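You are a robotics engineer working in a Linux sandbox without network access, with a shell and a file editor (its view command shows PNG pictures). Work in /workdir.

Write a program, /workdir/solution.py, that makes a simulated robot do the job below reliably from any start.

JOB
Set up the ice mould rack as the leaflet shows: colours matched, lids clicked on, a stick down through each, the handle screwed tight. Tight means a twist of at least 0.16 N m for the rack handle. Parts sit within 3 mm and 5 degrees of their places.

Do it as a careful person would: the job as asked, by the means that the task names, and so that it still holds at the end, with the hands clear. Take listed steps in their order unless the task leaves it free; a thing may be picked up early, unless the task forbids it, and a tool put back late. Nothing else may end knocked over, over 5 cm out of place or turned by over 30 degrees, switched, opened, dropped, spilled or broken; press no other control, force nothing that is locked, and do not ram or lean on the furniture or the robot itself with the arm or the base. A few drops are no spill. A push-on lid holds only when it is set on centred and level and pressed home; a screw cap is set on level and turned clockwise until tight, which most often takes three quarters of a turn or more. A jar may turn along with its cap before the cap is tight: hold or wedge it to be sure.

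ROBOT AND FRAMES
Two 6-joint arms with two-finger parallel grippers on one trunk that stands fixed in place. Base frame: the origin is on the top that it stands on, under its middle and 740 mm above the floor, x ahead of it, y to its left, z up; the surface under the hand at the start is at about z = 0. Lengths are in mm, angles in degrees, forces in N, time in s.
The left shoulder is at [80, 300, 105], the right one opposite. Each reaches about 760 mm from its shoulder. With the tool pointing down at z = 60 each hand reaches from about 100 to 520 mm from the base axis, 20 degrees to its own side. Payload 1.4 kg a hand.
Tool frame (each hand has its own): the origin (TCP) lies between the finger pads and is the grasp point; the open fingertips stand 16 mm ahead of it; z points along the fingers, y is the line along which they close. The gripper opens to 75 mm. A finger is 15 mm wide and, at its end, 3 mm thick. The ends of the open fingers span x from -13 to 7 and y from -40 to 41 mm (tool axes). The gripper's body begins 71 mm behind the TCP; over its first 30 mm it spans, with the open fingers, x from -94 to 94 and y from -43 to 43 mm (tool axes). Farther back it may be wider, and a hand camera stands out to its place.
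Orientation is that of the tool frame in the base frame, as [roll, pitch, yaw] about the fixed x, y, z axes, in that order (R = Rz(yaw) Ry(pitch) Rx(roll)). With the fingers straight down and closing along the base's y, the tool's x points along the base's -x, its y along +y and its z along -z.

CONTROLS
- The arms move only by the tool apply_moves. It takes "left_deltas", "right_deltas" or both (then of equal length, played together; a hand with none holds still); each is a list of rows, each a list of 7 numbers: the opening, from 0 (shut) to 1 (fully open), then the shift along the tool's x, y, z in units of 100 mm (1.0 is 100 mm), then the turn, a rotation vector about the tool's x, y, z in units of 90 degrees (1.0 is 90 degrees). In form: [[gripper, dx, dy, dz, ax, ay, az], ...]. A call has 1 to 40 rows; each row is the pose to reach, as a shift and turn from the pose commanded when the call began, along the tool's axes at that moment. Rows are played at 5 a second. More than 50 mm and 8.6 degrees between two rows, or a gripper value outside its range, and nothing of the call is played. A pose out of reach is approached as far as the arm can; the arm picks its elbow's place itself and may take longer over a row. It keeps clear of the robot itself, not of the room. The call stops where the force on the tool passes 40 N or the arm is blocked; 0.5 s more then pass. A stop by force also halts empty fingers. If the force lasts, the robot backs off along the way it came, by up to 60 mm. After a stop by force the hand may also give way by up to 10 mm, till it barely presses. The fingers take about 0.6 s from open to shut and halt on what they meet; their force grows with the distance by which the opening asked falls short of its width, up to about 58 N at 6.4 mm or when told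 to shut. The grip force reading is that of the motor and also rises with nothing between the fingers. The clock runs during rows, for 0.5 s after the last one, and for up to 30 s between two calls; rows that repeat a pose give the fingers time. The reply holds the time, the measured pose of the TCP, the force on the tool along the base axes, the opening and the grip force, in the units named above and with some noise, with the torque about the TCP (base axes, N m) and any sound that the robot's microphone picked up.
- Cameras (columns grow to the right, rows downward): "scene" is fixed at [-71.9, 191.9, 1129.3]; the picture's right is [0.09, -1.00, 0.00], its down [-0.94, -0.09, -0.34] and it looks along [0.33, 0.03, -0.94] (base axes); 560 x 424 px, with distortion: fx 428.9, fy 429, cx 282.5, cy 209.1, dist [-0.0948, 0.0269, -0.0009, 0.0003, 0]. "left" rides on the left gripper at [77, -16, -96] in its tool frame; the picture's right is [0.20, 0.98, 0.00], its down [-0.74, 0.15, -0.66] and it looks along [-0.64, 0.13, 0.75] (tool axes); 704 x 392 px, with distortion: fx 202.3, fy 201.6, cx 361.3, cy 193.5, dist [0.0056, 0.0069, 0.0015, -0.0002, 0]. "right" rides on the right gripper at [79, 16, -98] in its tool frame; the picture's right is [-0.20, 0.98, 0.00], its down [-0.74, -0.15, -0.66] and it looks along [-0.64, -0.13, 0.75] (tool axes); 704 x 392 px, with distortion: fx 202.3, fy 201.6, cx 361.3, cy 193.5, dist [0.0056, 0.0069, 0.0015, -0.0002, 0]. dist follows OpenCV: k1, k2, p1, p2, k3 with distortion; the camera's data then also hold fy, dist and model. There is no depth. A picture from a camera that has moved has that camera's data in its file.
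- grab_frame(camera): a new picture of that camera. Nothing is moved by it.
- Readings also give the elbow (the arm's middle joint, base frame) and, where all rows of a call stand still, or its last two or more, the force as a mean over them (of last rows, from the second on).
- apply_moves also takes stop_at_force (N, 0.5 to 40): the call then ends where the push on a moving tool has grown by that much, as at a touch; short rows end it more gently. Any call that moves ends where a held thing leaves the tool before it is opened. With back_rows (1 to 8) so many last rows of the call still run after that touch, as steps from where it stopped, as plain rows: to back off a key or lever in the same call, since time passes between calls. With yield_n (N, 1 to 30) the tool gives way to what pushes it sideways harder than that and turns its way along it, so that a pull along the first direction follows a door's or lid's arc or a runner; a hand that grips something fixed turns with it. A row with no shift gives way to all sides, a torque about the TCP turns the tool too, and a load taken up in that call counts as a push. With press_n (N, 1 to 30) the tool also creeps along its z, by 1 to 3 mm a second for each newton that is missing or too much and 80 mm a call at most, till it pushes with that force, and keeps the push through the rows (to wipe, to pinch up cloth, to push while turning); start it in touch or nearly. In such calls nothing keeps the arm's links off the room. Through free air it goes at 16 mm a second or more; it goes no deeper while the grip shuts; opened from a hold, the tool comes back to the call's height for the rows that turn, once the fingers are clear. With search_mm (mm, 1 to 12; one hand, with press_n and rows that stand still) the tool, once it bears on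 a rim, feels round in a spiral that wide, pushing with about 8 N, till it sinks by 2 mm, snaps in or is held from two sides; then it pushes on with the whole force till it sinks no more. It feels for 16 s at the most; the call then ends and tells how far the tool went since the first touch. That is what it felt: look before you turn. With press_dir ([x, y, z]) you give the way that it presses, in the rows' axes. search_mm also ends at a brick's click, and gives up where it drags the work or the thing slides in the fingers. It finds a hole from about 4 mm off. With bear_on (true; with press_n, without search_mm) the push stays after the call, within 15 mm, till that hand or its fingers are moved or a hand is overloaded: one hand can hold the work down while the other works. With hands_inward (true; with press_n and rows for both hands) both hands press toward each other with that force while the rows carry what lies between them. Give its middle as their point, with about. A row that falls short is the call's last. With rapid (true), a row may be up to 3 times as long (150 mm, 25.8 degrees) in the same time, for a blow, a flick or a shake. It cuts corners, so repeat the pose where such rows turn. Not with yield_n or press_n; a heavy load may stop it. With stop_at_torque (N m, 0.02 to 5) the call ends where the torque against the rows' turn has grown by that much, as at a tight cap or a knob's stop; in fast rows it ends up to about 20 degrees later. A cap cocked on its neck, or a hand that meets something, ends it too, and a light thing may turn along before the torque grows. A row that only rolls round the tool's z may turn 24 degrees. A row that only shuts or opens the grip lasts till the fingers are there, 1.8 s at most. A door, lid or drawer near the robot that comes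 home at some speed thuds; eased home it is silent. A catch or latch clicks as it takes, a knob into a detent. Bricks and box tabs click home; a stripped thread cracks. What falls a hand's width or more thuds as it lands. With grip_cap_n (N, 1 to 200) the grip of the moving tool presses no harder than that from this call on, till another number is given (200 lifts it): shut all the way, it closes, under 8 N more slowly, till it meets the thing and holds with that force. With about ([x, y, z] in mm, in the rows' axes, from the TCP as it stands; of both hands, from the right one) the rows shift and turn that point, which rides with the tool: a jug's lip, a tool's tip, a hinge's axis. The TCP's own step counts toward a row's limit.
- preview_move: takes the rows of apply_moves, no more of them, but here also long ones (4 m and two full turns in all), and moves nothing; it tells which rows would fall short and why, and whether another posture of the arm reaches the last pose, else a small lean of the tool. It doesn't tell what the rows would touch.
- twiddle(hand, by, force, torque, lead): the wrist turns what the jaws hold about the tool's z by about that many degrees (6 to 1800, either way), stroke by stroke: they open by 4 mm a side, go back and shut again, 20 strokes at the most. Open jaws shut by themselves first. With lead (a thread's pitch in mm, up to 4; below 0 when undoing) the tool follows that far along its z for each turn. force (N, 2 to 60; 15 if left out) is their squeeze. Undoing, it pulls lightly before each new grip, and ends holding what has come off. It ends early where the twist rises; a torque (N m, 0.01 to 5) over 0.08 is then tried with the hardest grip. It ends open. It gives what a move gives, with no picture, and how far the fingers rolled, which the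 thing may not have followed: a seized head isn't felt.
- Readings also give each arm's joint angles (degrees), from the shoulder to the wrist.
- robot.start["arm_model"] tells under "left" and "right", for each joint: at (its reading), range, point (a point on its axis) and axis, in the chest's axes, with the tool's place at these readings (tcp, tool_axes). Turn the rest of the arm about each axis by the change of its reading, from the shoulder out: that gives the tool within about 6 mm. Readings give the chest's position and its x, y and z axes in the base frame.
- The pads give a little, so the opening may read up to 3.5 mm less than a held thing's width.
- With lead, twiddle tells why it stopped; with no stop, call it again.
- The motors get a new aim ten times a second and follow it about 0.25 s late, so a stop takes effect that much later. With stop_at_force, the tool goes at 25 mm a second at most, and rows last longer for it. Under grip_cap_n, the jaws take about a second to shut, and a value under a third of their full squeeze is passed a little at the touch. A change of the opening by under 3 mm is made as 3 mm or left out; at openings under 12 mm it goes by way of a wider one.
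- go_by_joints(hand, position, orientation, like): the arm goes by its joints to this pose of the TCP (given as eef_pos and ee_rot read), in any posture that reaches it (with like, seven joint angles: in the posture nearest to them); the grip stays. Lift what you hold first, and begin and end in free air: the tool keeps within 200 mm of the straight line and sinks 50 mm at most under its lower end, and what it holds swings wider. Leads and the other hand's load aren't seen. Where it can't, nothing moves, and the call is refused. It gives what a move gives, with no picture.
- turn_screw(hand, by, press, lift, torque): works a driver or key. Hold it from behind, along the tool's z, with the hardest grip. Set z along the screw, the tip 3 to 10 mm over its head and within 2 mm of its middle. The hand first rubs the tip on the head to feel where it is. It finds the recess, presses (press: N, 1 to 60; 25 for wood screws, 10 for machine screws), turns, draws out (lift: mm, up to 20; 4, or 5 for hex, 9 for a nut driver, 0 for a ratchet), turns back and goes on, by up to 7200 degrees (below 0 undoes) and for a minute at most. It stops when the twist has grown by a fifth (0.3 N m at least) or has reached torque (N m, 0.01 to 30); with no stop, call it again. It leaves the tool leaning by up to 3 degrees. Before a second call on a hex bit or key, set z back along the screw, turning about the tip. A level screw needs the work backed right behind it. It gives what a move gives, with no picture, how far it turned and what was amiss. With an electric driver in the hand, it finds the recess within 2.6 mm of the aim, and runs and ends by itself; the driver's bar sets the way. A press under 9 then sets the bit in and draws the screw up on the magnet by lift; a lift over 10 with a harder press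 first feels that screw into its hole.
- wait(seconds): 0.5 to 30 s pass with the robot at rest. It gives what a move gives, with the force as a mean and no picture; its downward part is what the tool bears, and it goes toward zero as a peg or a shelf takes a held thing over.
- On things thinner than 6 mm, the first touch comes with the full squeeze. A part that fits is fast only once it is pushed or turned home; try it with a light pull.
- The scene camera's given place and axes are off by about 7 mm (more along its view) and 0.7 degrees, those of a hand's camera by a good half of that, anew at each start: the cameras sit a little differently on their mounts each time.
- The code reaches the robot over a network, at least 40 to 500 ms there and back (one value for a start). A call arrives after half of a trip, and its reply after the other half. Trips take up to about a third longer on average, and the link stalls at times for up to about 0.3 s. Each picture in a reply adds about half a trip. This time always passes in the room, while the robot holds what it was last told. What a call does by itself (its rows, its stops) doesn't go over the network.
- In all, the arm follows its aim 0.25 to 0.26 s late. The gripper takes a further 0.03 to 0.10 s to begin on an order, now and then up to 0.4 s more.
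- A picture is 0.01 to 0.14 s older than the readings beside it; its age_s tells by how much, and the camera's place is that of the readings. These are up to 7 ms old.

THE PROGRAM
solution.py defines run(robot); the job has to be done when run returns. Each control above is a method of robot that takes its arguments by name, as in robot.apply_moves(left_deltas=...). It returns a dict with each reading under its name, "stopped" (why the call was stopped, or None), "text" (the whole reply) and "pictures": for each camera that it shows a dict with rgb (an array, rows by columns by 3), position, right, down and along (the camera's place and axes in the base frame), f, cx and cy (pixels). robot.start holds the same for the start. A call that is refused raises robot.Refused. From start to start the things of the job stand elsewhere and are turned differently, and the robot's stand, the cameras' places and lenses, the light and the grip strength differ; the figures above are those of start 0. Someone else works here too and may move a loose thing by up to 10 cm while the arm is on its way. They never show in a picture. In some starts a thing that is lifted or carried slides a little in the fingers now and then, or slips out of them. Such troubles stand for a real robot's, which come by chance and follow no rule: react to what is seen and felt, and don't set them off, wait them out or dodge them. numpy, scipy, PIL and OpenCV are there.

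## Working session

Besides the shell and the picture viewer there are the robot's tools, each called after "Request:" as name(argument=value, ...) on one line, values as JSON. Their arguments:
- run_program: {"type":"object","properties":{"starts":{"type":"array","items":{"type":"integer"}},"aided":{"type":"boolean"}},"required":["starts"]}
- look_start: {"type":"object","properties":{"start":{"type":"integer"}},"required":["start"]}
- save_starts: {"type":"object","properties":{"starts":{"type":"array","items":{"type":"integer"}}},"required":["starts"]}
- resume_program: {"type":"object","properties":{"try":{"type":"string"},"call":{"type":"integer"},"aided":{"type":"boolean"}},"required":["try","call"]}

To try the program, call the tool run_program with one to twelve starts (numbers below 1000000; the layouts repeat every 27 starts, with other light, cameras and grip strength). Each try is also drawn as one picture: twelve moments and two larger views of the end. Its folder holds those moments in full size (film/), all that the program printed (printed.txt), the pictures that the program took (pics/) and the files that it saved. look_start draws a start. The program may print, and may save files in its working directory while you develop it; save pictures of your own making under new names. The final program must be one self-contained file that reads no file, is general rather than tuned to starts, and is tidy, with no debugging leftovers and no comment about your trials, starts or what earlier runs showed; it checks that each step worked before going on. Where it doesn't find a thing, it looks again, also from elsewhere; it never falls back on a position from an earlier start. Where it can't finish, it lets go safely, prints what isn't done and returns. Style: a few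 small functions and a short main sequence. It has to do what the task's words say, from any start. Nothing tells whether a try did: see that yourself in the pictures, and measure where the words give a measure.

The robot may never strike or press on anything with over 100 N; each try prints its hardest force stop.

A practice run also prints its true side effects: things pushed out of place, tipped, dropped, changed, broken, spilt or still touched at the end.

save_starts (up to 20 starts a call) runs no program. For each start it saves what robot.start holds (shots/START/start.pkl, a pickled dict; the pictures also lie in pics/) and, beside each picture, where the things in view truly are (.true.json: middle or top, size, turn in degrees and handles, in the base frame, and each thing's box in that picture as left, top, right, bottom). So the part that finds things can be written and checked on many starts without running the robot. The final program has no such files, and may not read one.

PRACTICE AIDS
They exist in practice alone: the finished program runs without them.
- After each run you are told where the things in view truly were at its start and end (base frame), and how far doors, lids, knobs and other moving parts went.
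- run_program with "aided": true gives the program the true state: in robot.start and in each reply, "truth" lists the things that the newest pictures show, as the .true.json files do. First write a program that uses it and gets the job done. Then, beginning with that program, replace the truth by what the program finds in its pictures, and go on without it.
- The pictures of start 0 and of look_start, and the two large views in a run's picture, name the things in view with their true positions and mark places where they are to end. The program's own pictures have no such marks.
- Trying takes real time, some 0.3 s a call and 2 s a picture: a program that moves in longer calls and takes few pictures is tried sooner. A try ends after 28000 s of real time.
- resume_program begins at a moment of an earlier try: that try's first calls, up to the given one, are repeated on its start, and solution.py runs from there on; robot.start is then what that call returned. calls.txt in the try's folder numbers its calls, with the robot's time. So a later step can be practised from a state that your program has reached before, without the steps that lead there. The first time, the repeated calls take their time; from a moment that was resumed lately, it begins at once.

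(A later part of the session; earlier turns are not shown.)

```bash
cd /workdir/dev; cat src/g_find.py src/h_table.py src/k_scene.py
```

```text
# ---------------------------------------------------------------- finding things

def search_rack(view, tops):
    """The likeliest rack pose in a picture and its score; tops is the height of what each hole holds, or 0."""
    cell = 4
    radius = np.hypot(*np.mgrid[-11:12, -11:12]) * cell
    table = grid(range(20, 620, cell), range(-420, 580, cell), [0])[:, :, 0]
    above = {z: view.at(table + (z or Rack.centre) * Z) for z in {0, *tops}}
    bare = np.array([(0, 38, 0), (0, -38, 0), (0, 105, 0), (0, -105, 0), (74, 38, 0), (74, -38, 0), (-74, 38, 0), (-74, -38, 0)])

    def match(z, colour):
        inside, around = (radius <= 27, radius > 33) if z else ((radius >= 22) & (radius <= 32), radius > 38)
        found = np.float32(np.nan_to_num(view.tint(above[z], colour) if z else hue(above[z], colour)))
        return cv2.GaussianBlur(cv2.filter2D(found, -1, inside / inside.sum() - around / around.sum()), (0, 0), 1)

    maps = [match(z, colour) for z, colour in zip(tops, Rack.hole_colours)]
    maps += [cv2.GaussianBlur(np.nan_to_num(2 * greyness(above[0]) - 1), (0, 0), 1.5)] * len(bare)
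    best = (-9, None)
    for yaw in range(-45, 46, 3):
        steps = np.round(apply(level_pose(0, 0, yaw), np.r_[Rack.holes, bare])[:, :2] / cell).astype(int)
        each = np.array([np.roll(found, -step, (0, 1)) for found, step in zip(maps, steps)])
        score = each[:6].mean(0) + np.maximum(each[0:6:2], each[1:6:2]).min(0) + 0.4 * each[6:].mean(0)
        at = np.unravel_index(score.argmax(), score.shape)
        best = max(best, (score[at], level_pose(*table[at][:2], yaw)), key=lambda found: found[0])
    return best


def sight_rack(view, place, slop):
    """The empty rack's pose as one picture shows it when the camera's aim may be off by slop degrees, or None."""
    probes = np.array([Rack.holes[:, None] + circle(radius, n=20) for radius in (27, 34, 18)]).reshape(-1, 3)
    for step, count in ((1.2, int(slop / 1.2)), (0.4, 2)):
        turns = [rot([a * step, b * step, 0]) for a in range(-count, count + 1) for b in range(-count, count + 1)]
        places = view.camera @ pose(turns) @ inv(view.camera) @ place
        seen = view.at(apply(places, probes)).reshape(len(places), 3, 3, -1, 3)
        place = places[(sum(np.nansum(hue(seen[:, :, colour], colour), -1) for colour in range(3)) @ [1, -0.5, -0.5]).argmax()]
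    rack = Rack(place)
    rack.refit([view], [20, 20, 20, 5, 5, 5], (6, 5, 4, 3, 2, 2))
    marks = rack.marks(view, rack.place, 2)[0]
    marks = marks[abs(misses(view, marks, rack.place)) < 0.8]
    return rack.place if len(marks) > 130 and len(np.unique(np.round(marks[:, 1] / 76))) == 3 else None


def search_holder(views, slots):
    """The likeliest pose of the holder that has sticks at these slots: pale strips that stand out from what is behind them."""
    cell = 3
    table = grid(range(150, 560, cell), range(-500, 500, cell), [0])[:, :, 0]
    votes, seen = np.zeros((2, *table.shape[:2]))
    for view in views:
        near = np.linalg.norm(table - view.eye, axis=-1) < 520
        aside = 9 * unit(np.cross(table[near] - view.eye, Z))
        for z in (75, 95, 112):
            middle, *flanks = (view.at(table[near] + z * Z + side * aside) for side in (0, -1, 1))
            contrast = np.min([np.linalg.norm(middle - flank, axis=-1) for flank in flanks], 0)
            votes[near] += np.nan_to_num(view.tint(middle, PALE) * ramp(contrast, 10, 40))
            seen[near] += np.isfinite(contrast)
    votes = cv2.GaussianBlur(votes / (seen + 6), (0, 0), 0.7)
    best = (-1, None)
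    for yaw in range(50, 131):
        steps = np.round(np.outer(slots, spin(Z, yaw)[:2, 0]) / cell).astype(int)
        score = sum(np.roll(votes, -step, (0, 1)) for step in steps) * (1 - abs(yaw - 90) / 1000)
        at = np.unravel_index(score.argmax(), score.shape)
        best = max(best, (score[at], level_pose(*table[at][:2], yaw, BOARD)), key=lambda found: found[0])
    return best[1]


def blobs(view, colour):
    """Patches as big as a part of this colour (for steel, as the handle's knob): middle, spot on the table, and share of wood round each."""
    rgb = view.colours()
    mask = np.uint8(view.tint(rgb, colour) > 0.5)
    if colour == STEEL:
        mask = cv2.morphologyEx(mask * (brightness(rgb) < 0.6 * np.nanmedian(brightness(rgb))), cv2.MORPH_CLOSE, np.ones((5, 5)))
        mask = cv2.morphologyEx(mask, cv2.MORPH_OPEN, np.ones((5, 5)))
    _, _, stats, centres = cv2.connectedComponentsWithStats(mask, connectivity=4)
    low, high = (250, 4000) if colour == STEEL else (400, 12000)
    for centre, (_, _, width, height, area) in zip(centres[1:], stats[1:]):
        spot = view.on_level(centre, 25) if area > 50 else 9999 * X
        if -120 < spot[0] < 660 and abs(spot[1]) < 820 and low < area / view.scale(spot) ** 2 < high:
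            around = view.woodiness(view.colours(centre + circle(0.6, n=24)[:, :2] * (width + 8, height + 8)))
            yield centre, spot, np.nansum(around) / max(np.isfinite(around).sum(), 8)


def guesses(view, colour, centre, floor):
    """The parts and poses that might explain a blob, on a floor of this height."""
    if colour == STEEL:
        knob = view.on_level(centre, floor + 15)
        handles = [Handle.lying(STEEL, knob, yaw, 88) for yaw in range(0, 360, 3)]
        return [handles[np.nan_to_num(Handle.rod_scores(view, np.array([handle.place for handle in handles]))).argmax()]]
    poses = [(Lid, 12, 0, 0), (Mould, 37, 0, 0)] + [(Mould, 21, yaw, 85) for yaw in range(0, 360, 30)]
    poses += [(Mould, 32, yaw, 55) for yaw in range(0, 360, 60)]
    return [kind.lying(colour, view.on_level(centre, floor + z), yaw, tilt) for kind, z, yaw, tilt in poses]


def nearest_views(views, point, count):
    showing = [view for view in views if np.isfinite(view.at(point + circle(22, n=6))[:, 0]).sum() >= 4]
    return sorted(showing, key=lambda view: np.linalg.norm(view.eye - point))[:count]


def explain(views, view, parts, others):
    """Those of the guesses that look best in one picture, fitted to the nearest ones, each with its score."""
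    ranked = sorted(((part.colouring(view) or 0, n) for n, part in enumerate(parts)), reverse=True)
    for part in [parts[n] for rank, (colouring, n) in enumerate(ranked) if colouring > 0.3 and (rank < 2 or parts[n].tilt < 1)]:
        near, part.others = nearest_views(views, part.middle, 4), others
        if np.median([part.colouring(other) or 0 for other in near + [view]]) > 0.15:
            part.refit(near)
            yield part.likeness(near) or 0, part


def find_parts(views, colours, others, wanted):
    """The moulds, lids and handles of these colours that the pictures show on the table at wanted spots, the surest first."""
    found = []
    for colour in colours:
        seen = [(view, centre, spot) for view in views for centre, spot, wood in blobs(view, colour) if wood > 0.25 and wanted(spot)]
        for view, centre, spot in sorted(seen, key=lambda blob: np.linalg.norm(blob[0].eye - blob[2])):
            sure = [part.middle for score, part in found if part.colour == colour and score > 0.7]
            if not any(np.linalg.norm(view.project(point) - centre) < 22 * view.scale(spot) for point in sure):
                found += explain(views, view, guesses(view, colour, centre, BOARD / 2), others)
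    kept = []
    for score, part in sorted(found, key=lambda one: -one[0]):
        if score > 0.3 and 2 < part.middle[2] < 55 and all(np.linalg.norm((part.middle - other.middle)[:2]) > 38 for other in kept):
            part.score = score
            kept.append(part)
    return kept


class Table:
    """A map of the table: where its wood is bare, where boards lie, and how high the rest is."""

    CELL, CORNER, SIZE, LEVELS = 10, np.array([-150, -850, 4]), (90, 175), 8

    def __init__(self, views):
        self.points = self.CORNER + self.CELL * grid(*map(range, (*self.SIZE, self.LEVELS)))
        wood, seen = np.zeros((2, *self.points.shape[:-1]))
        pale = np.zeros(self.SIZE)
        for view in views:
            near = np.linalg.norm(self.points[:, :, 0] - view.eye, axis=-1) < 600
            rgb = view.at(self.points[near])
            woody = view.woodiness(rgb)
            wood[near] += woody > 0.5
            seen[near] += np.isfinite(woody)
            pale[near] += view.tint(rgb[:, 0], PALE) > 0.5
        self.seen = seen[..., 0] > 0
        self.taken = np.cumprod((wood < 2) & (wood < 0.3 * seen), -1) > 0
        self.bare = self.seen & ~self.taken[..., 0]
        self.board = ndimage.median_filter(pale > 0.5 * wood[..., 0], 3)
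        self.field = None

    def share_bare(self, points):
        cells = (points - self.CORNER)[..., :2] / self.CELL
        return ndimage.map_coordinates(np.float32(self.bare), np.moveaxis(cells, -1, 0), order=1).mean(-1)

    def flat(self, points):
        """Whether the table is bare and of one height under these points."""
        cells = tuple(np.round((points - self.CORNER)[:, :2] / self.CELL).astype(int).T)
        return self.bare[cells].all() and len(set(self.board[cells])) == 1

    def leaflet(self, views, rack):
        """The leaflet as a solid. It is white at its sides, and leans back from a straight foot that faces the rack from behind it."""
        front, behind = (grid(depths, range(-165, 166, 15), [0]).reshape(-1, 3) for depths in ((-25, -8), (8, 25, 45)))
        feet = pose(spin(Z, np.arange(-20, 21, 2))[:, None], rack[:3, 3] + grid(range(110, 380, 5), range(-160, 161, 20), [0]).reshape(-1, 3))
        score = self.share_bare(apply(feet, front)) - self.share_bare(apply(feet, behind))
        sheet = feet[np.unravel_index(score.argmax(), score.shape)] @ pose(spin(Y, 13))
        across = np.arange(-350, 351, 5)
        grey = np.concatenate([greyness(view.at(apply(sheet, grid([0], across, (20, 45, 70))[0]))) for view in views], 1)
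        grey = np.nansum(grey, 1) / (np.isfinite(grey).sum(1) + 1)
        middle = max(range(-110, 111, 5), key=lambda middle: grey @ np.interp(abs(across - middle), [170, 190, 205, 215, 240], [0.2, 1, 1, -1, 0]))
        return sheet @ shift(8, middle, 0), (8, 213, 0, 0, 0, 330)

    def forget(self, known):
        """Leaves out of the clutter what stands at or near these obstacles."""
        self.taken[known.distance(self.points[:, :, 1], 40) < 32] = False
        clutter = self.taken & self.taken[..., 1:2]
        self.field = (ndimage.distance_transform_edt(~np.pad(clutter, ((0, 0), (0, 0), (0, 9)))) - 0.5) * self.CELL

    def distance(self, points):
        """How far each point is from the clutter."""
        cells = np.clip(np.round((points - self.CORNER) / self.CELL), 0, np.array(self.field.shape) - 1).astype(int)
        return self.field[cells[..., 0], cells[..., 1], cells[..., 2]]

    def spots(self, known, radius):
        """Flat bare spots this wide that are clear of the known obstacles, the roomiest first and well apart."""
        room = np.maximum(*(ndimage.distance_transform_edt(self.bare & (self.board == board)) for board in (True, False))) * self.CELL
        room = np.minimum(room, known.distance(self.points[:, :, 1], 90) - 15)
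        chosen = []
        for cell in sorted(map(tuple, np.argwhere(room > radius)), key=lambda cell: -room[cell]):
            spot = np.r_[self.points[cell][0, :2], BOARD * self.board[cell]]
            if all(np.linalg.norm(spot - other) > 55 for other in chosen):
                chosen.append(spot)
        return chosen


# ---------------------------------------------------------------- the scene

JOB = {Mould: 6, Lid: 6, Stick: 6, Handle: 1}
SURE = 0.55
TIGHT = 0.42  # the twist as read, in N m, that leaves the handle well over its 0.16 N m in spite of the joints' friction
UNSEEN = [(shift(0, 0, 0), (900, 1200, 0, 0, 0, 126)), (shift(600, 0, 0), (110, 1200, 0, 0, 0, 400))]


class Scene:
    """What is known of the arms and of the things on the table."""

    def __init__(self, robot):
        self.arms = [Arm(robot, "left"), Arm(robot, "right")]
        self.workers = []  # the arms whose errors are known
        self.fixed, self.things = MAST + UNSEEN, []
        self.table = self.rack = self.holder = None
        self.doubted = []  # the places of the parts that have been looked for again
        self.sweeps = 0  # how often all the table has been looked over again

    def other(self, arm):
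        return self.arms[arm is self.arms[0]]

    def nearest_arm(self, point):
        return min(self.workers, key=lambda arm: np.linalg.norm(point - arm.base))

    def loose(self, kinds=tuple(JOB)):
        return [thing for thing in self.things if isinstance(thing, kinds) and thing.hole is None]

    def seated(self, kind=Thing):
        return {thing.hole: thing for thing in self.things if isinstance(thing, kind) and thing.hole is not None}

    def due(self):
        """The kind of part that the leaflet asks for next, or None."""
        return next((kind for kind, count in JOB.items() if len(self.seated(kind)) < count), None)

    def free_holes(self, part):
        return [hole for hole in part.holes() if hole not in self.seated(type(part))]

    def solids(self, *without):
        return self.fixed + [solid for thing in self.things if thing not in without for solid in thing.solids()]

    def obstacles(self, arm, *without):
        """What this arm has to keep clear of while the other one rests."""
        return Obstacles(self.solids(arm.held, *without) + self.other(arm).solids(), self.table)

    def park(self, arm):
        if abs(arm.q - arm.rest).max() > 3:
            arm.travel(arm.tool_at(arm.rest), self.obstacles(arm))

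    def go(self, arm, T):
        self.park(self.other(arm))
        arm.travel(T, self.obstacles(arm))

    def look_at(self, arm, point, R, distance=85):
        for T in viewpoints(arm, point, R, self.obstacles(arm), distance)[:9:2]:
            with suppress(NoWay):
                self.go(arm, T)
                return arm.look()
        raise NoWay("there is no place to look from")

    def views_from(self, arm, tools):
        """Pictures from those of these tool poses that can be reached."""
        views = []
        for T in tools:
            with suppress(Trouble):
                self.go(arm, T)
                views.append(arm.look())
        return views

    def look_round(self, arm, point):
        """Pictures of a point's surroundings from high above, with the hand turned three ways."""
        if not arm.held:
            arm.shut(10)
        views = []
        for roll in (-80, 0, 80):
            with suppress(Trouble):
                views.append(self.look_at(arm, np.r_[point[:2], 40], leaning(heading(point - arm.base), 12, roll), 150))
        return views

    def examine(self, thing, views, *options):
        """Fits a thing to these pictures, and tells how well it matches them."""
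        thing.others = Obstacles(self.solids(thing))
        before = thing.place
        thing.refit(views, *options)
        if thing is self.rack:
            thing.place, after = before, thing.place
            self.move_rack(after)
        return thing.likeness(views) or 0

    def move_rack(self, place):
        for part in self.things:
            if part.hole is not None:
                part.place = place @ inv(self.rack.place) @ part.place
        self.rack.place = place

    def update_parts(self, views, colours, near=None):
        """Replaces the loose parts of these colours by those that the pictures show, near one point or everywhere."""
        def within(point):
            return near is None or np.linalg.norm((point - near)[:2]) < 150
        former = [thing for thing in self.loose() if thing.colour in colours and within(thing.middle)]
        self.things = [thing for thing in self.things if thing not in former]
        racked = Obstacles(self.rack.solids())
        found = find_parts(views, colours, Obstacles(self.solids()), lambda spot: within(spot) and racked.distance(spot, 9) > 0)
        for part in former:
            missed = part.score > SURE and all(np.linalg.norm(part.middle - other.middle) > 38 for other in found)
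            if missed and (near is None or np.linalg.norm(part.middle - near) > 38):
                part.score, part.checked = SURE, False
                found.append(part)
        self.things += found
        self.table.forget(Obstacles(MAST + [solid for thing in self.things if thing.score > SURE for solid in thing.solids()]))

    def update_sticks(self, views):
        """Finds the holder, and the sticks that are left in it."""
        left = self.loose(Stick)
        slots = [apply(inv(self.holder.place), stick.middle)[0] for stick in left] if self.holder else Holder.slots
        self.things = [thing for thing in self.things if thing not in (self.holder, *left)]
        self.holder = Holder(search_holder(views, slots), PALE)
        self.things += [self.holder] + [Stick(self.holder.place @ shift(slot * X), PALE) for slot in slots]
```

```bash
cd /workdir/dev; cat src/l_survey.py src/m_ways.py
```

```text
# ---------------------------------------------------------------- the first look round

def sweep(scene, arm, offset=0.0):
    """Pictures of all the table that this arm reaches."""
    arm.shut(10)
    azimuths = offset + (np.linspace(-75, 100, 6) if arm.hand == "left" else np.linspace(-40, 60, 4))
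    return scene.views_from(arm, [arm.over(a, 230, 172, 5) for a in azimuths] + [arm.over(a, 300, 176, 9, 100) for a in azimuths[::-1]])


def poses_facing(arm, point, obstacles, count, seed):
    """Tool poses, as unlike as can be, from which the hand's camera sees a point well."""
    dice, n = np.random.default_rng(seed), 4000
    R = leaning(heading(point - arm.base) + dice.uniform(-25, 25, n), dice.uniform(0, 40, n), dice.uniform(-105, 105, n), dice.uniform(-25, 25, n))
    distance = dice.uniform(190, 460, n)
    seen_at = arm.mount()[:3, 3] + distance[:, None] * unit(np.c_[dice.uniform(-0.4, -0.15, n), dice.uniform(-0.3, 0.3, n), np.ones(n)])
    tools = pose(R, point - (R @ seen_at[..., None])[..., 0])
    q = arm.joints_for(tools)
    good = np.flatnonzero(slack(q) > 4)[:700]
    good = good[arm.room(q[good], obstacles, arm.width) > 15]
    good = good[distance[good] < distance[good].min(initial=999) + 90]
    spread, chosen = q[good] / (15, 25, 25, 15, 15, 40), [0]
    for _ in range(min(count, len(good))):
        chosen.append(np.linalg.norm(spread[:, None] - spread[chosen], axis=-1).min(1).argmax())
    return [tools[n] for n in sorted(good[chosen[1:]], key=lambda n: q[n, 5])]


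def fit_arm(arm, sightings, rack, rack_spread):
    """The arm's errors and the rack's pose for which all sightings show one level rack, and each one's miss in mm."""
    corners = box((-70, -100, Rack.centre), (70, 100, Rack.centre))[::2]
    seen = [apply(inv(view.camera) @ place, corners) for view, place in sightings]
    q = np.array([view.q for view, _ in sightings])

    def residuals(x):
        cameras = arm.tool_at(q, x[:-3]) @ arm.mount(x[:-3])
        return (apply(inv(cameras) @ rack @ level_pose(*x[-3:]), corners) - seen).ravel()
    spread, x = np.r_[arm.SPREAD, rack_spread], np.r_[arm.errors, 0, 0, 0]
    for scale in (20, 4, 1):
        x = solve(residuals, spread, scale, x)
    return x[:-3], rack @ level_pose(*x[-3:]), np.linalg.norm(residuals(x).reshape(len(q), -1, 3), axis=-1).mean(1)


def adjust(arm, views, rack, known):
    """Sets the arm's errors from pictures of the empty rack, which is about here, and may be at a known pose. Gives its pose, or None."""
    for slop in (9, 2):
        sightings = [(view, place) for view in views if (place := sight_rack(view, rack, slop)) is not None]
        if len(sightings) < 5:
            return None
        errors, rack, off = fit_arm(arm, sightings, rack, [40, 40, 8])
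        if np.sort(off)[-2] > 4:
            return None
        if known is not None and abs(gap(rack, known) / (14, 14, 1, 1, 1, 3)).max() < 1:
            errors, rack, _ = fit_arm(arm, sightings, known, [0.01] * 3)
        arm.errors = errors
        for view in views:
            view.place()
    return rack if sightings[-1][0] in views[-2:] else None


def calibrate(scene, arm, views, known):
    """Finds the arm's errors from pictures of the empty rack, which are added to the views. Gives the rack's pose, or None."""
    for attempt in range(4):
        rack = max((search_rack(view, [0] * 6) for view in views[-8 if attempt else 0:]), key=lambda found: found[0])[1]
        rack = known if known is not None and not attempt else rack
        fresh = scene.views_from(arm, poses_facing(arm, apply(rack, Rack.centre * Z), scene.obstacles(arm), 8, attempt))
        views += fresh
        if (rack := adjust(arm, fresh, rack, known)) is not None:
            return rack
    return None


def survey(scene):
    """Calibrates the arms on the rack, and finds the things and the free room on the table."""
    for arm in scene.arms:
        arm.straight(shift(arm.tool[:3, 3] + (-10, 0, 45)) @ pose(leaning(arm.q[0], 12)))
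    views, rack = [], None
    for arm in scene.arms:
        own = sweep(scene, arm)
        if (found := calibrate(scene, arm, own, rack)) is not None:
            views, rack = views + own, found
            scene.workers.append(arm)
    if rack is None:
        raise Trouble("the rack was not found")
    for view in views:
        view.place()
    scene.rack, scene.table = Rack(rack), Table(views)
    scene.fixed, scene.things = MAST + [scene.table.leaflet(views, rack)], [scene.rack]
    scene.update_sticks(views)
    scene.update_parts(views, (PURPLE, ORANGE, GREEN, STEEL))


# ---------------------------------------------------------------- what to take next, and where to put it

STOP = 5.0  # the cost of setting a part down on its way


def pull(scene, part):
    """The shift that draws a lying handle out from under the rack's top plate; none for other parts."""
    if not isinstance(part, Handle) or part.tilt < 45:
        return np.zeros(3)
    shifts = np.outer(range(0, 120, 5), unit(part.place[:3, 2] * (1, 1, 0)))
    room = Obstacles(scene.rack.solids()).clearance(moved_balls(pose(p=shifts + 20 * Z) @ part.place, part.balls))
    return shifts[np.argmax(room > 4)] * (room[0] < -6)


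def reach(scene, arm, part, place, rise, grasps=None):
    """For each grasp of a part at this place, its cost and its best tool pose."""
    moves = np.outer((0, 0.5, 1), rise * Z)
    if place is part.place and (out := pull(scene, part)).any():
        moves = np.r_[moves, moves + out]
    under = [mould for mould in scene.seated(Mould).values() if isinstance(part, Lid) and np.linalg.norm((mould.place - place)[:2, 3]) < 10]
    return accesses(arm, grasps or part.grasps, place, moves, scene.obstacles(arm, part, *under), part.failures)


def grasp_costs(scene, part, places):
    """The costs of each grasp by each arm for a part at each of these places."""
    return np.array([[reach(scene, arm, part, place, part.rises[0])[0] for arm in scene.workers] for place in places])


def homes(scene, part, holes):
    return [scene.rack.seat_for(part, hole, part.release) for hole in holes]


def home_costs(scene, part, holes):
    return np.array([[reach(scene, arm, part, place, part.rises[1], part.home_grasps)[0] for arm in scene.workers] for place in homes(scene, part, holes)])


def free_spots(scene, part, radius):
    spots = scene.table.spots(Obstacles(scene.solids(part) + [solid for arm in scene.arms for solid in arm.solids()[3:5]]), radius)
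    return [spot for spot in spots if 190 < np.linalg.norm((spot - scene.nearest_arm(spot).base)[:2]) < 480]


def stops(scene, part):
    """Places on the table where a part can be set down for another grip, and the cost of getting it home from each."""
    places = [place for spot in free_spots(scene, part, 42)[:14] for place in part.rests(spot, heading(spot - scene.nearest_arm(spot).base))]
    around = Obstacles(scene.solids(part), scene.table)
    places = [place for place in places if around.clearance(moved_balls(up(20) @ place, part.balls)) > 8
              and scene.table.flat(apply(place, np.outer(np.linspace(-10, part.height + 10, 9), Z)))]
    if not places:
        return [], np.zeros((0, len(scene.workers), len(part.grasps))), np.zeros(0)
    costs = grasp_costs(scene, part, places)
    home = onward = home_costs(scene, part, scene.free_holes(part)).min(0)
    for _ in range(2):
        rest = STOP + (costs + onward).min((1, 2))
        onward = np.minimum(home, (costs + rest[:, None, None]).min(0))
    return places, costs, rest


def choose(scene, parts):
    """The part to take next, with the arm, the grasp and the hole for it. Holes that will be hard to get at later come first."""
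    holes, kind = sorted({hole for part in parts for hole in scene.free_holes(part)}), type(parts[0])
    seats = [kind(scene.rack.seat_for(parts[0], hole, kind.seat)) for hole in holes]
    later = copy(scene)
    later.things = [thing for thing in scene.things if thing not in parts] + seats
    take, take_later = (np.array([grasp_costs(one, part, [part.place])[0] for part in parts]) for one in (scene, later))
    home, home_later = (np.array([home_costs(one, seat, [hole])[0] for seat, hole in zip(seats, holes)]) for one in (scene, later))
    loss = np.minimum(home_later, home + 6).clip(0, 99) - home.clip(0, 99)
    unfit = np.array([[0 if hole in part.holes() else np.inf for hole in holes] for part in parts])[..., None, None]
    ways = []
    for n, m in zip(*linear_sum_assignment(np.minimum((take_later[:, None] + home + loss / 2 + unfit).min((2, 3)), 30))):
        total = take[n] + home[m] + unfit[n, m]
        arm, grasp = np.unravel_index(total.argmin(), total.shape)
        if np.isfinite(total.min()) and kind is scene.due():
            wait = take[n, arm, grasp] - take_later[n, arm, grasp] - loss[m, arm, grasp] - 0.2 * home[m, arm, grasp]
            ways.append((wait + 0.3 * take[n, arm, grasp] - 2 * parts[n].checked, n, arm, grasp, holes[m]))
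    for n in np.argsort(take.min((1, 2))):
        if not ways:
            _, costs, rest = stops(scene, parts[n])
            total = take[n] + (costs + rest[:, None, None]).min(0, initial=np.inf)
            ways += [(0, n, *np.unravel_index(total.argmin(), total.shape), None)] * int(np.isfinite(total.min()))
    if not ways:
        return None
    _, n, arm, grasp, hole = min(ways)
    return parts[n], scene.workers[arm], parts[n].grasps[grasp], hole


def destination(scene, arm, wanted, home=True):
    """Where the held part is to go: a hole, the wanted one if it can, or None; its pose there; and the tool's."""
    part = arm.held
    holes = scene.free_holes(part) if home and type(part) is scene.due() and part.goes_home(arm.grip, arm.width) else []
    grasp = [Grasp(inv(arm.grip), part.grasps[0].turns, arm.width, arm.width + 16, arm.squeeze)]
    ways = [(*reach(scene, arm, part, place, part.rises[1], grasp), 3 * (hole != wanted), hole) for hole, place in zip(holes, homes(scene, part, holes))]
    if not any(np.isfinite(way[0]) for way in ways):
        places, _, rest = stops(scene, part)
        ways += [(*reach(scene, arm, part, place, part.rises[0], grasp), min(more, 99), None) for place, more in zip(places, rest)]
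    cost, tools, _, hole = min(ways, key=lambda way: way[0] + way[2], default=[np.inf] * 4)
    if not np.isfinite(cost):
        raise Trouble(f"the {part} cannot be put anywhere with this grip")
    return hole, tools[0]
```

```bash
cd /workdir/dev; cat src/n_job.py
```

```text
# ---------------------------------------------------------------- taking a part

def relocate(scene, arm, part, views):
    """Looks all round the place where a loose part was."""
    views = views + scene.look_round(arm, part.middle)
    if isinstance(part, Stick):
        scene.update_sticks(views)
    else:
        scene.update_parts(views, [part.colour], part.middle)
    log('relocated', ' | '.join(f'{p} {p.middle.round().astype(int)} t{p.tilt:.0f} {p.score:.2f}' for p in scene.loose() if p.colour == part.colour))


def watch(scene, arm, view):
    """Makes sure that the loose parts near by are still where they were."""
    for part in scene.loose((Mould, Lid, Handle)):
        if part.score > SURE and np.linalg.norm((part.middle - view.tool[:3, 3])[:2]) < 220 and part is not arm.held and not part.checked:
            part.others = Obstacles(scene.solids(part))
            colouring = part.colouring(view)
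            if colouring is not None and colouring < 0.1 and all(np.linalg.norm(part.middle - spot) > 20 for spot in scene.doubted):
                scene.doubted.append(part.middle)
                log('gone', part, part.middle, colouring)
                relocate(scene, arm, part, [view])
                raise Trouble(f"the {part} seemed to be gone")


def check(scene, arm, part, R=None):
    """Looks at a loose part from near by, and all round it if it is not as expected."""
    azimuth = heading(part.middle - arm.base)
    if isinstance(part, Stick) and R is not None:
        R = leaning(azimuth, 10, wrap(heading(R[:, 1]) - azimuth, 180))
    R = leaning(azimuth, 10) if R is None else R
    part.sighting = None
    view = scene.look_at(arm, apply(part.place, part.focus * Z), R)
    part.score = scene.examine(part, [view])
    log('check', part, part.middle, part.tilt, part.score)
    if part.score <= 0.5:
        return relocate(scene, arm, part, [view])
    part.checked = True
    part.orient(view)
    scene.table.forget(Obstacles(part.solids()))
    watch(scene, arm, view)


def pick(scene, arm, part, grasp, tool):
    """Takes a part and lifts it."""
    grip, part.checked = inv(tool) @ part.place, False
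    scene.go(arm, up(part.rises[0]) @ tool)
    old = part.place
    if part.sighting is None:
        score = scene.examine(part, [arm.look()], np.minimum(part.freedom(), [4, 4, 1.5, 1.5, 1.5, 4]), (5, 3, 2))
    else:
        score = scene.examine(part, [view := arm.look(), part.sighting]) and part.likeness([view]) or 0
    log('hover', part, gap(old, part.place), score)
    if score < 0.25:
        raise Trouble(f"the {part} is not where it was")
    tool, out = part.place @ inv(grip), pull(scene, part)
    arm.straight(up(8) @ tool)
    arm.settle(up(8) @ tool)
    arm.straight(up(-2 * isinstance(part, Lid)) @ tool, free=False)
    arm.shut(grasp.squeeze)
    log('shut', arm.width, grasp.width, gap(arm.tool, tool), arm.force)
    if abs(arm.width - grasp.width + 1) > 3.5 or arm.width < 0.6:
        arm.open(grasp.opening)
        arm.straight(up(part.rises[0]) @ arm.tool)
        raise Trouble(f"the {part} was not caught")
    arm.held, arm.grip = part, nudged(np.eye(4), gap(arm.tool, tool) * (1, 0, not isinstance(part, Lid), 0, 1, 0)) @ grip
    part.sighting = None
    if out.any():
        arm.straight(shift(out + 3 * Z) @ tool, free=False)
    arm.straight(shift(out + part.rises[0] * Z) @ tool)


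def feel_grip(scene, arm, view):
    """Corrects where the held part sits in the fingers."""
    old = arm.grip
    score = scene.examine(arm.held, [view], [3, 0.7, 0.4 if isinstance(arm.held, Handle) else 2, 1, 3, 1], (8, 5, 3, 2), view.tool)
    arm.grip = inv(view.tool) @ arm.held.place
    log('in hand', gap(np.eye(4), arm.grip @ inv(old)), score)


def let_go(arm, place):
    part, arm.held = arm.held, None
    part.place, part.oriented = place, False
    arm.push((0, 0, 0), 0)
    arm.open(min(arm.width + 17, 75))
    with suppress(Trouble):
        arm.straight(up(part.rises[0]) @ arm.tool)


def touch_down(scene, arm, tool):
    """Brings the held part down on the table, after a look at the spot."""
    part = arm.held
    watch(scene, arm, scene.look_at(arm, (tool @ arm.grip)[:3, 3], tool[:3, :3], 150))
    scene.go(arm, up(part.rises[0]) @ tool)
    arm.straight(up(-2) @ tool, free=False, mm=7)
    log('touch down', part, (tool @ arm.grip)[:3, 3], gap(arm.tool, tool), arm.force)


def swings(scene, arm, share):
    """Ways to swing the fingers round the knob of the handle while it stands on the table, as tool poses at these shares of the way."""
    knob, lean = apply(arm.grip, KNOB * Z), lean_of(arm.grip)
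    leans = lean + 1.15 * (-22 - lean) * share
    grips = pinch(KNOB, 0, leans) @ shift(-knob)
    spots = np.reshape([spot for spot in free_spots(scene, arm.held, 25) if not spot[2] and spot[0] > 20], (-1, 1, 1, 1, 3))
    tilts = np.outer((0, 8, 16), 1 - share)
    return (pose(spin(Z, ANY_WAY)[:, None, None] @ spin(Y, tilts), spots) @ grips).reshape(-1, len(share), 4, 4)


def swing(scene, arm):
    """Stands the handle on the table, and swings the loosened fingers round its knob till they hold it from above."""
    part, knob = arm.held, apply(arm.grip, KNOB * Z)
    tools = swings(scene, arm, np.linspace(0, 1, 9))
    q = arm.joints_for(np.concatenate([tools, up(25) @ tools[:, ::8]], 1))
    tools, q = (column[slack(q).min(1) > 4] for column in (tools, q))
    if not len(tools):
        return
    cost = 6 * ramp(arm.room(q[:, :9:4], scene.obstacles(arm), arm.width).min(1), 20, 4) + abs(q[:, 0, 4:]).sum(1) / 60 + ramp(q[:, 0, 2], 70, 20)
    cost += 1 - ((tools[:, 0] @ arm.grip)[:, 2, 2] - 0.96) / 0.04
    if cost.min() >= 6:
        return
    tools, q = tools[cost.argmin()], q[cost.argmin(), :9]
    log('swing', lean_of(arm.grip), (tools[0] @ arm.grip)[:3, 3], tilt_of(tools[0] @ arm.grip), q[0], cost.min())
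    touch_down(scene, arm, tools[0])
    arm.shut(13)
    log('stands', apply(arm.tool, arm.grip[:3, 3]), arm.force)
    arm.send(along([arm.aim] + [arm.loaded(one, knob, 5) for one in q], 12, 3))
    arm.shut(part.squeeze)
    standing, arm.grip = arm.tool, inv(tools[-1]) @ tools[0] @ arm.grip
    log('swung', apply(arm.tool, knob) - apply(tools[-1], knob), arm.force, arm.width)
    arm.straight(up(25) @ arm.tool)
    view = arm.look()
    x, lean = grid(np.arange(-12, 12.1, 1), np.arange(-50, 10, 0.7)).reshape(-1, 2).T
    places = standing @ shift(np.outer(x, X) + knob) @ inv(pinch(KNOB, 0, lean))
    places[:, 2, 3] = 7 * np.hypot(places[:, 0, 2], places[:, 1, 2])
    part.place = view.tool @ shift(knob * (1, 1, 0.5)) @ inv(pinch(KNOB, 0, -22))
    part.search(view, view.tool @ inv(standing) @ places)
    arm.grip = inv(view.tool) @ part.place
    log('found', lean_of(arm.grip), apply(arm.grip, 105 * Z), arm.grip[:3, 3], part.agreement(view))
    feel_grip(scene, arm, view)


# ---------------------------------------------------------------- putting a part in the rack

def track_rack(scene, arm, view):
    """Corrects where the rack is, and looks round for it if it is not there."""
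    old = scene.rack.place
    score = scene.examine(scene.rack, [view])
    log('rack', gap(old, scene.rack.place), score)
    if score < 0.3:
        tops = [80 * (hole in scene.seated(Lid)) or 74 * (hole in scene.seated(Mould)) for hole in range(6)]
        views = scene.look_round(arm, scene.rack.middle)
        scene.move_rack(max((search_rack(view, tops) for view in views), key=lambda found: found[0])[1])
        scene.examine(scene.rack, views)
        raise Trouble("the rack has been moved")


def aim_at(scene, arm, hole, tool):
    """Brings the held part over a hole, looks at both, and gives the tool's pose for the part's release there."""
    part = arm.held
    turned = scene.rack.place[:3, :3].T @ (tool @ arm.grip)[:3, :3]
    scene.go(arm, up(part.rises[1]) @ tool)
    view = arm.look()
    old = scene.rack.place
    score = scene.examine(scene.rack, [view], [3, 3, 1, 0.01, 0.01, 0.7], (4, 3, 2))
    log('rack near', gap(old, scene.rack.place), score)
    if score < 0.3:
        raise Trouble("the rack is not where it was")
    feel_grip(scene, arm, view)
    log('truly', part.middle, truths(part.middle))
    return pose(scene.rack.place[:3, :3] @ turned, scene.rack.seat_for(part, hole, part.release)[:3, 3]) @ inv(arm.grip)


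def height(arm, tool):
    """How far the held part's foot is above where this tool pose would have it."""
    return ((arm.tool - tool) @ arm.grip)[2, 3]


def lower(arm, tool, start, end):
    """Lines the held part up so high over its release, lowers it to another height, and tells how far it stays above that."""
    foot = arm.grip[:3, 3]
    arm.straight(up(start) @ tool)
    arm.settle(up(start) @ tool, foot)
    first = apply(arm.tool, foot) - apply(tool, foot)
    arm.straight(up(end) @ tool, free=False, mm=7)
    log('lowered', first, apply(arm.tool, foot) - apply(tool, foot), arm.force)
    return height(arm, tool) - end


def put_mould(scene, arm, tool):
    return lower(arm, tool, 48, 0) < 6


def hook(scene, arm, tool):
    """Tilts the held lid, hooks its skirt over the mould's rim, and levels it."""
    foot = apply(tool, arm.grip[:3, 3])
    stages = ((14, 6, 20), (14, 6, 8), (14, -3.5, 7), (0, -2.5, 4), (0, 0, -2))
    ways = np.array([[shift(foot + aside * way + rise * Z) @ pose(spin(np.cross(Z, way), tilt)) @ shift(-foot) @ tool for tilt, aside, rise in stages]
                     for way in circle(1, n=8)])
    q = arm.joints_for(ways[:, :3])
    under = [mould for mould in scene.seated(Mould).values() if np.linalg.norm((mould.middle - foot)[:2]) < 10]
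    spare = np.minimum(slack(q), arm.room(q, scene.obstacles(arm, *under), arm.width) + 3).min(1)
    if spare.max() < 0.5:
        return lower(arm, tool, 11, -2)
    first, *rest = ways[(np.minimum(spare, 5) + DICE.uniform(0, 1, len(ways)) - 9 * (spare < 0.5)).argmax()]
    arm.straight(first)
    arm.settle(first, arm.grip[:3, 3])
    for T in rest:
        arm.straight(T, free=False, mm=4)
    log('hooked', apply(arm.tool, arm.grip[:3, 3]) - foot, arm.force, spare.round())


def put_lid(scene, arm, tool):
    """Sets a lid on its mould and presses it till it clicks."""
    foot, arm.heard = arm.grip[:3, 3], ""
    hook(scene, arm, tool)
    for newtons in range(8, 39, 6):
        if "snap" in arm.heard or arm.force[2] > 33 or height(arm, tool) > 5:
            break
        arm.push(foot, newtons)
    log('pressed', newtons, apply(arm.tool, foot) - apply(tool, foot), arm.force)
    return "snap" in arm.heard


def put_stick(scene, arm, tool):
    """Feeds a stick into its slot, feeling round if the tip lands on the lid, and lets it slide down till the fingers shut on nothing above it."""
    if lower(arm, tool, 32, 14) < 3:
        arm.straight(tool, free=False)
    if height(arm, tool) > 4:
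        arm.seek(arm.grip[:3, 3], 8, 8)
        log('sought', height(arm, tool))
    if height(arm, tool) > 4:
        return False
    for _ in range(3):
        arm.open(18)
        arm.straight(up(max(Stick.seat + Stick.height + 20 - arm.tool[2, 3], 0)) @ arm.tool)
        arm.shut(arm.squeeze)
        log('slid', arm.width)
        if arm.width < 0.6:
            return True
        arm.straight(up(-15) @ arm.tool, free=False)
    return False


def tighten(arm, tool):
    """Screws the handle down stroke by stroke, bearing on it so that the rack stays put. Tells whether it has got tight."""
    knob = apply(arm.grip, KNOB * Z)
    axis = shift(*apply(tool, knob)[:2], 0)
    q = arm.joints_for(axis @ pose(spin(Z, np.arange(180, -181, -2))) @ inv(axis) @ tool)
    free = np.r_[(slack(q[:-1]) > 2) & (abs(np.diff(q, axis=0)).max(1) < 12) & (arm.own_room(q[:-1], 46) > 6), False]
    at = first = last = 90
    while free[last + 1] and last - at < 54:
        last += 1
    while first and free[first - 1] and last - first < 90:
        first -= 1
    log('strokes', first, last)
    turned = twist = 0
    while turned < 2500 and last - first > 12:
        while at < last:
            step = min(6 if twist < 0.17 else 1, last - at)
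            at, turned = at + step, turned + 2 * step
            arm.send(along([arm.aim, arm.loaded(q[at] + np.clip(8 * (q[at] - arm.q), -arm.PLAY, arm.PLAY), knob, 8)], 25, 7))
            twist = arm.reply[arm.hand + "_ft_torque"][2]
            if twist > 0.17 or at == last:
                log('turn', turned, twist, rotvec(arm.tool[:3, :3] @ arm.tool_at(arm.aim)[:3, :3].T)[2], apply(arm.tool, knob) - apply(tool, knob), arm.force, arm.width)
            if twist > TIGHT:
                return True
        arm.push(knob, 0)
        arm.open(46)
        at = last - (last - first) // 18 * 18 if last - first >= 18 else first
        arm.follow(q[at:last:3][::-1], free=False)
        arm.shut(Handle.squeeze)
        if abs(arm.width - 31) > 3:
            break
    return False


def on_stud(scene, arm):
    """Whether a picture shows the held handle's socket over the stud."""
    view = arm.look()
    scene.examine(scene.rack, [view], [3, 3, 1, 0.01, 0.01, 0.7], (4, 3, 2))
    feel_grip(scene, arm, view)
    foot = apply(inv(scene.rack.place), arm.held.place[:3, 3])
    log('on stud', foot, arm.held.tilt)
    return np.linalg.norm(foot[:2]) < 6 and foot[2] < Handle.release + 3


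def put_handle(scene, arm, tool):
    """Sets the handle's socket on the stud, trying beside the first spot if it lands on top, and screws it tight."""
    foot = arm.grip[:3, 3]
    for aside in (0, 3, -3):
        aim = shift(aside * unit(tool[:3, 0] * (1, 1, 0))) @ tool
        lower(arm, aim, 14, -2)
        arm.push(foot, 6)
        log('pushed', apply(arm.tool, foot) - apply(tool, foot), arm.force)
        if on_stud(scene, arm):
            return tighten(arm, up(apply(arm.tool, foot)[2] - apply(tool, foot)[2] - 1) @ tool)
    return False


def confirm(scene, arm, part):
    """Makes sure by sight that a mould or a lid is where it has been put in the rack."""
    def shown(views):
        seat, score = part.place, scene.examine(part, views, [1.5, 1.5, 2, 1, 1, 0.01])
        log('PLACED', part, part.hole, gap(seat, part.place), score, truths(part.middle))
        part.place = seat
        return score > 0.3
    if not isinstance(part, Plastic):
        return log('PLACED', part, part.hole)
    if not shown([scene.look_at(arm, apply(part.place, part.height * Z), arm.tool[:3, :3])]) and not shown(scene.look_round(arm, part.middle)):
        part.hole = None
        relocate(scene, arm, part, [])
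        raise Trouble(f"the {part} is not in its place")


def deliver(scene, arm, wanted):
    """Puts the held part in the rack, or on the table for another grip."""
    part = arm.held
    if type(part) is scene.due() is Handle and arm.width > 20 and lean_of(arm.grip) < 30 and not part.goes_home(arm.grip, arm.width):
        if np.isfinite(home_costs(scene, part, [6])[0, scene.workers.index(arm), 0]):
            swing(scene, arm)
    hole, tool = destination(scene, arm, wanted)
    if hole is not None:
        view = scene.look_at(arm, (scene.rack.middle + scene.rack.seat_for(part, hole, 48)[:3, 3]) / 2, tool[:3, :3], 140)
        track_rack(scene, arm, view)
    else:
        view = arm.look()
    feel_grip(scene, arm, view)
    hole, tool = destination(scene, arm, hole)
    log('deliver', part, hole, arm.joints_for(tool))
    if hole is None:
        touch_down(scene, arm, tool)
        return let_go(arm, tool @ arm.grip)
    tool = aim_at(scene, arm, hole, tool)
    if not {Mould: put_mould, Lid: put_lid, Stick: put_stick, Handle: put_handle}[type(part)](scene, arm, tool):
        arm.straight(up(part.rises[1]) @ tool)
        raise Trouble(f"the {part} did not go in")
    part.hole = hole
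    let_go(arm, up(part.seat - part.release) @ tool @ arm.grip)
    confirm(scene, arm, part)


# ---------------------------------------------------------------- the job

def look_again(scene):
    """Looks over all the table for the parts that are missing."""
    scene.sweeps += 1
    views = [view for arm in scene.workers for view in sweep(scene, arm, DICE.uniform(-15, 15))]
    scene.update_parts(views, (PURPLE, ORANGE, GREEN, STEEL))
    log('swept', ' | '.join(f'{p} {p.middle.round().astype(int)} t{p.tilt:.0f} {p.score:.2f}' for p in scene.loose(scene.due())))


def advance(scene):
    """Takes one step toward having the parts that are due in the rack, after taking out a handle that lies in it."""
    wanted = [part for part in scene.loose(Handle) if pull(scene, part).any()] or [part for part in scene.loose(scene.due()) if scene.free_holes(part)]
    sure = [part for part in wanted if part.score > SURE or part.checked]
    unchecked = sorted((part for part in wanted if not part.checked and part.looks < 3), key=lambda part: part.looks - part.score)
    way = choose(scene, sure) if sure else None
    if way is None and unchecked:
        part = unchecked[0]
        part.looks += 1
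        return check(scene, sorted(scene.workers, key=lambda arm: np.linalg.norm(part.middle - arm.base))[-(part.looks == 2)], part)
    if way is None:
        log('no way', *[f'{p} {p.middle}' for p in sure])
        return look_again(scene)
    part, arm, grasp, hole = way
    log('choose', part, part.middle, part.tilt, arm.hand, part.grasps.index(grasp), hole)
    tool = reach(scene, arm, part, part.place, part.rises[0], [grasp])[1][0]
    part.failures.append(tool)
    arm.opening = grasp.opening
    if part.checked:
        pick(scene, arm, part, grasp, tool)
        deliver(scene, arm, hole)
    else:
        check(scene, arm, part, tool[:3, :3])
        part.failures.pop()


def recover(scene):
    """Makes sure of what the hands hold after something has gone wrong."""
    for arm in scene.workers:
        if arm.held:
            width = arm.width
            arm.shut(arm.squeeze)
            log('recover', width, arm.width)
            if arm.width < 0.6:
                part, arm.held = arm.held, None
                scene.things.remove(part)
                spot = arm.tool[:3, 3]
                log('LOST', part, spot)
                scene.update_parts(scene.look_round(arm, spot), [part.colour], spot)


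def assemble(scene):
    """Puts all the parts in the rack, in the leaflet's order."""
    done = vain = 0
    while scene.due() and vain < 24 and scene.sweeps < 4:
        checkpoint(scene)
        try:
            holding = [arm for arm in scene.workers if arm.held]
            deliver(scene, holding[0], None) if holding else advance(scene)
        except Trouble as trouble:
            log('TROUBLE', trouble)
            vain += 1
            with suppress(Trouble):
                recover(scene)
        vain += 1
        if done < (count := len(scene.things) - len(scene.loose(Thing))):
            done, vain, scene.sweeps = count, 0, 0


def retire(scene):
    """Leaves what a hand still holds on the table, takes the hands clear, and tells what is not done."""
    for arm in scene.workers:
        with suppress(Trouble):
            if arm.held:
                tool = destination(scene, arm, None, home=False)[1]
                touch_down(scene, arm, tool)
                let_go(arm, tool @ arm.grip)
        with suppress(Trouble):
            scene.park(arm)
    missing = [f"{count - len(scene.seated(kind))} x {kind.__name__.lower()}" for kind, count in JOB.items() if len(scene.seated(kind)) < count]
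    print("Not done: " + ", ".join(missing) if missing else "The rack is set up.")
```

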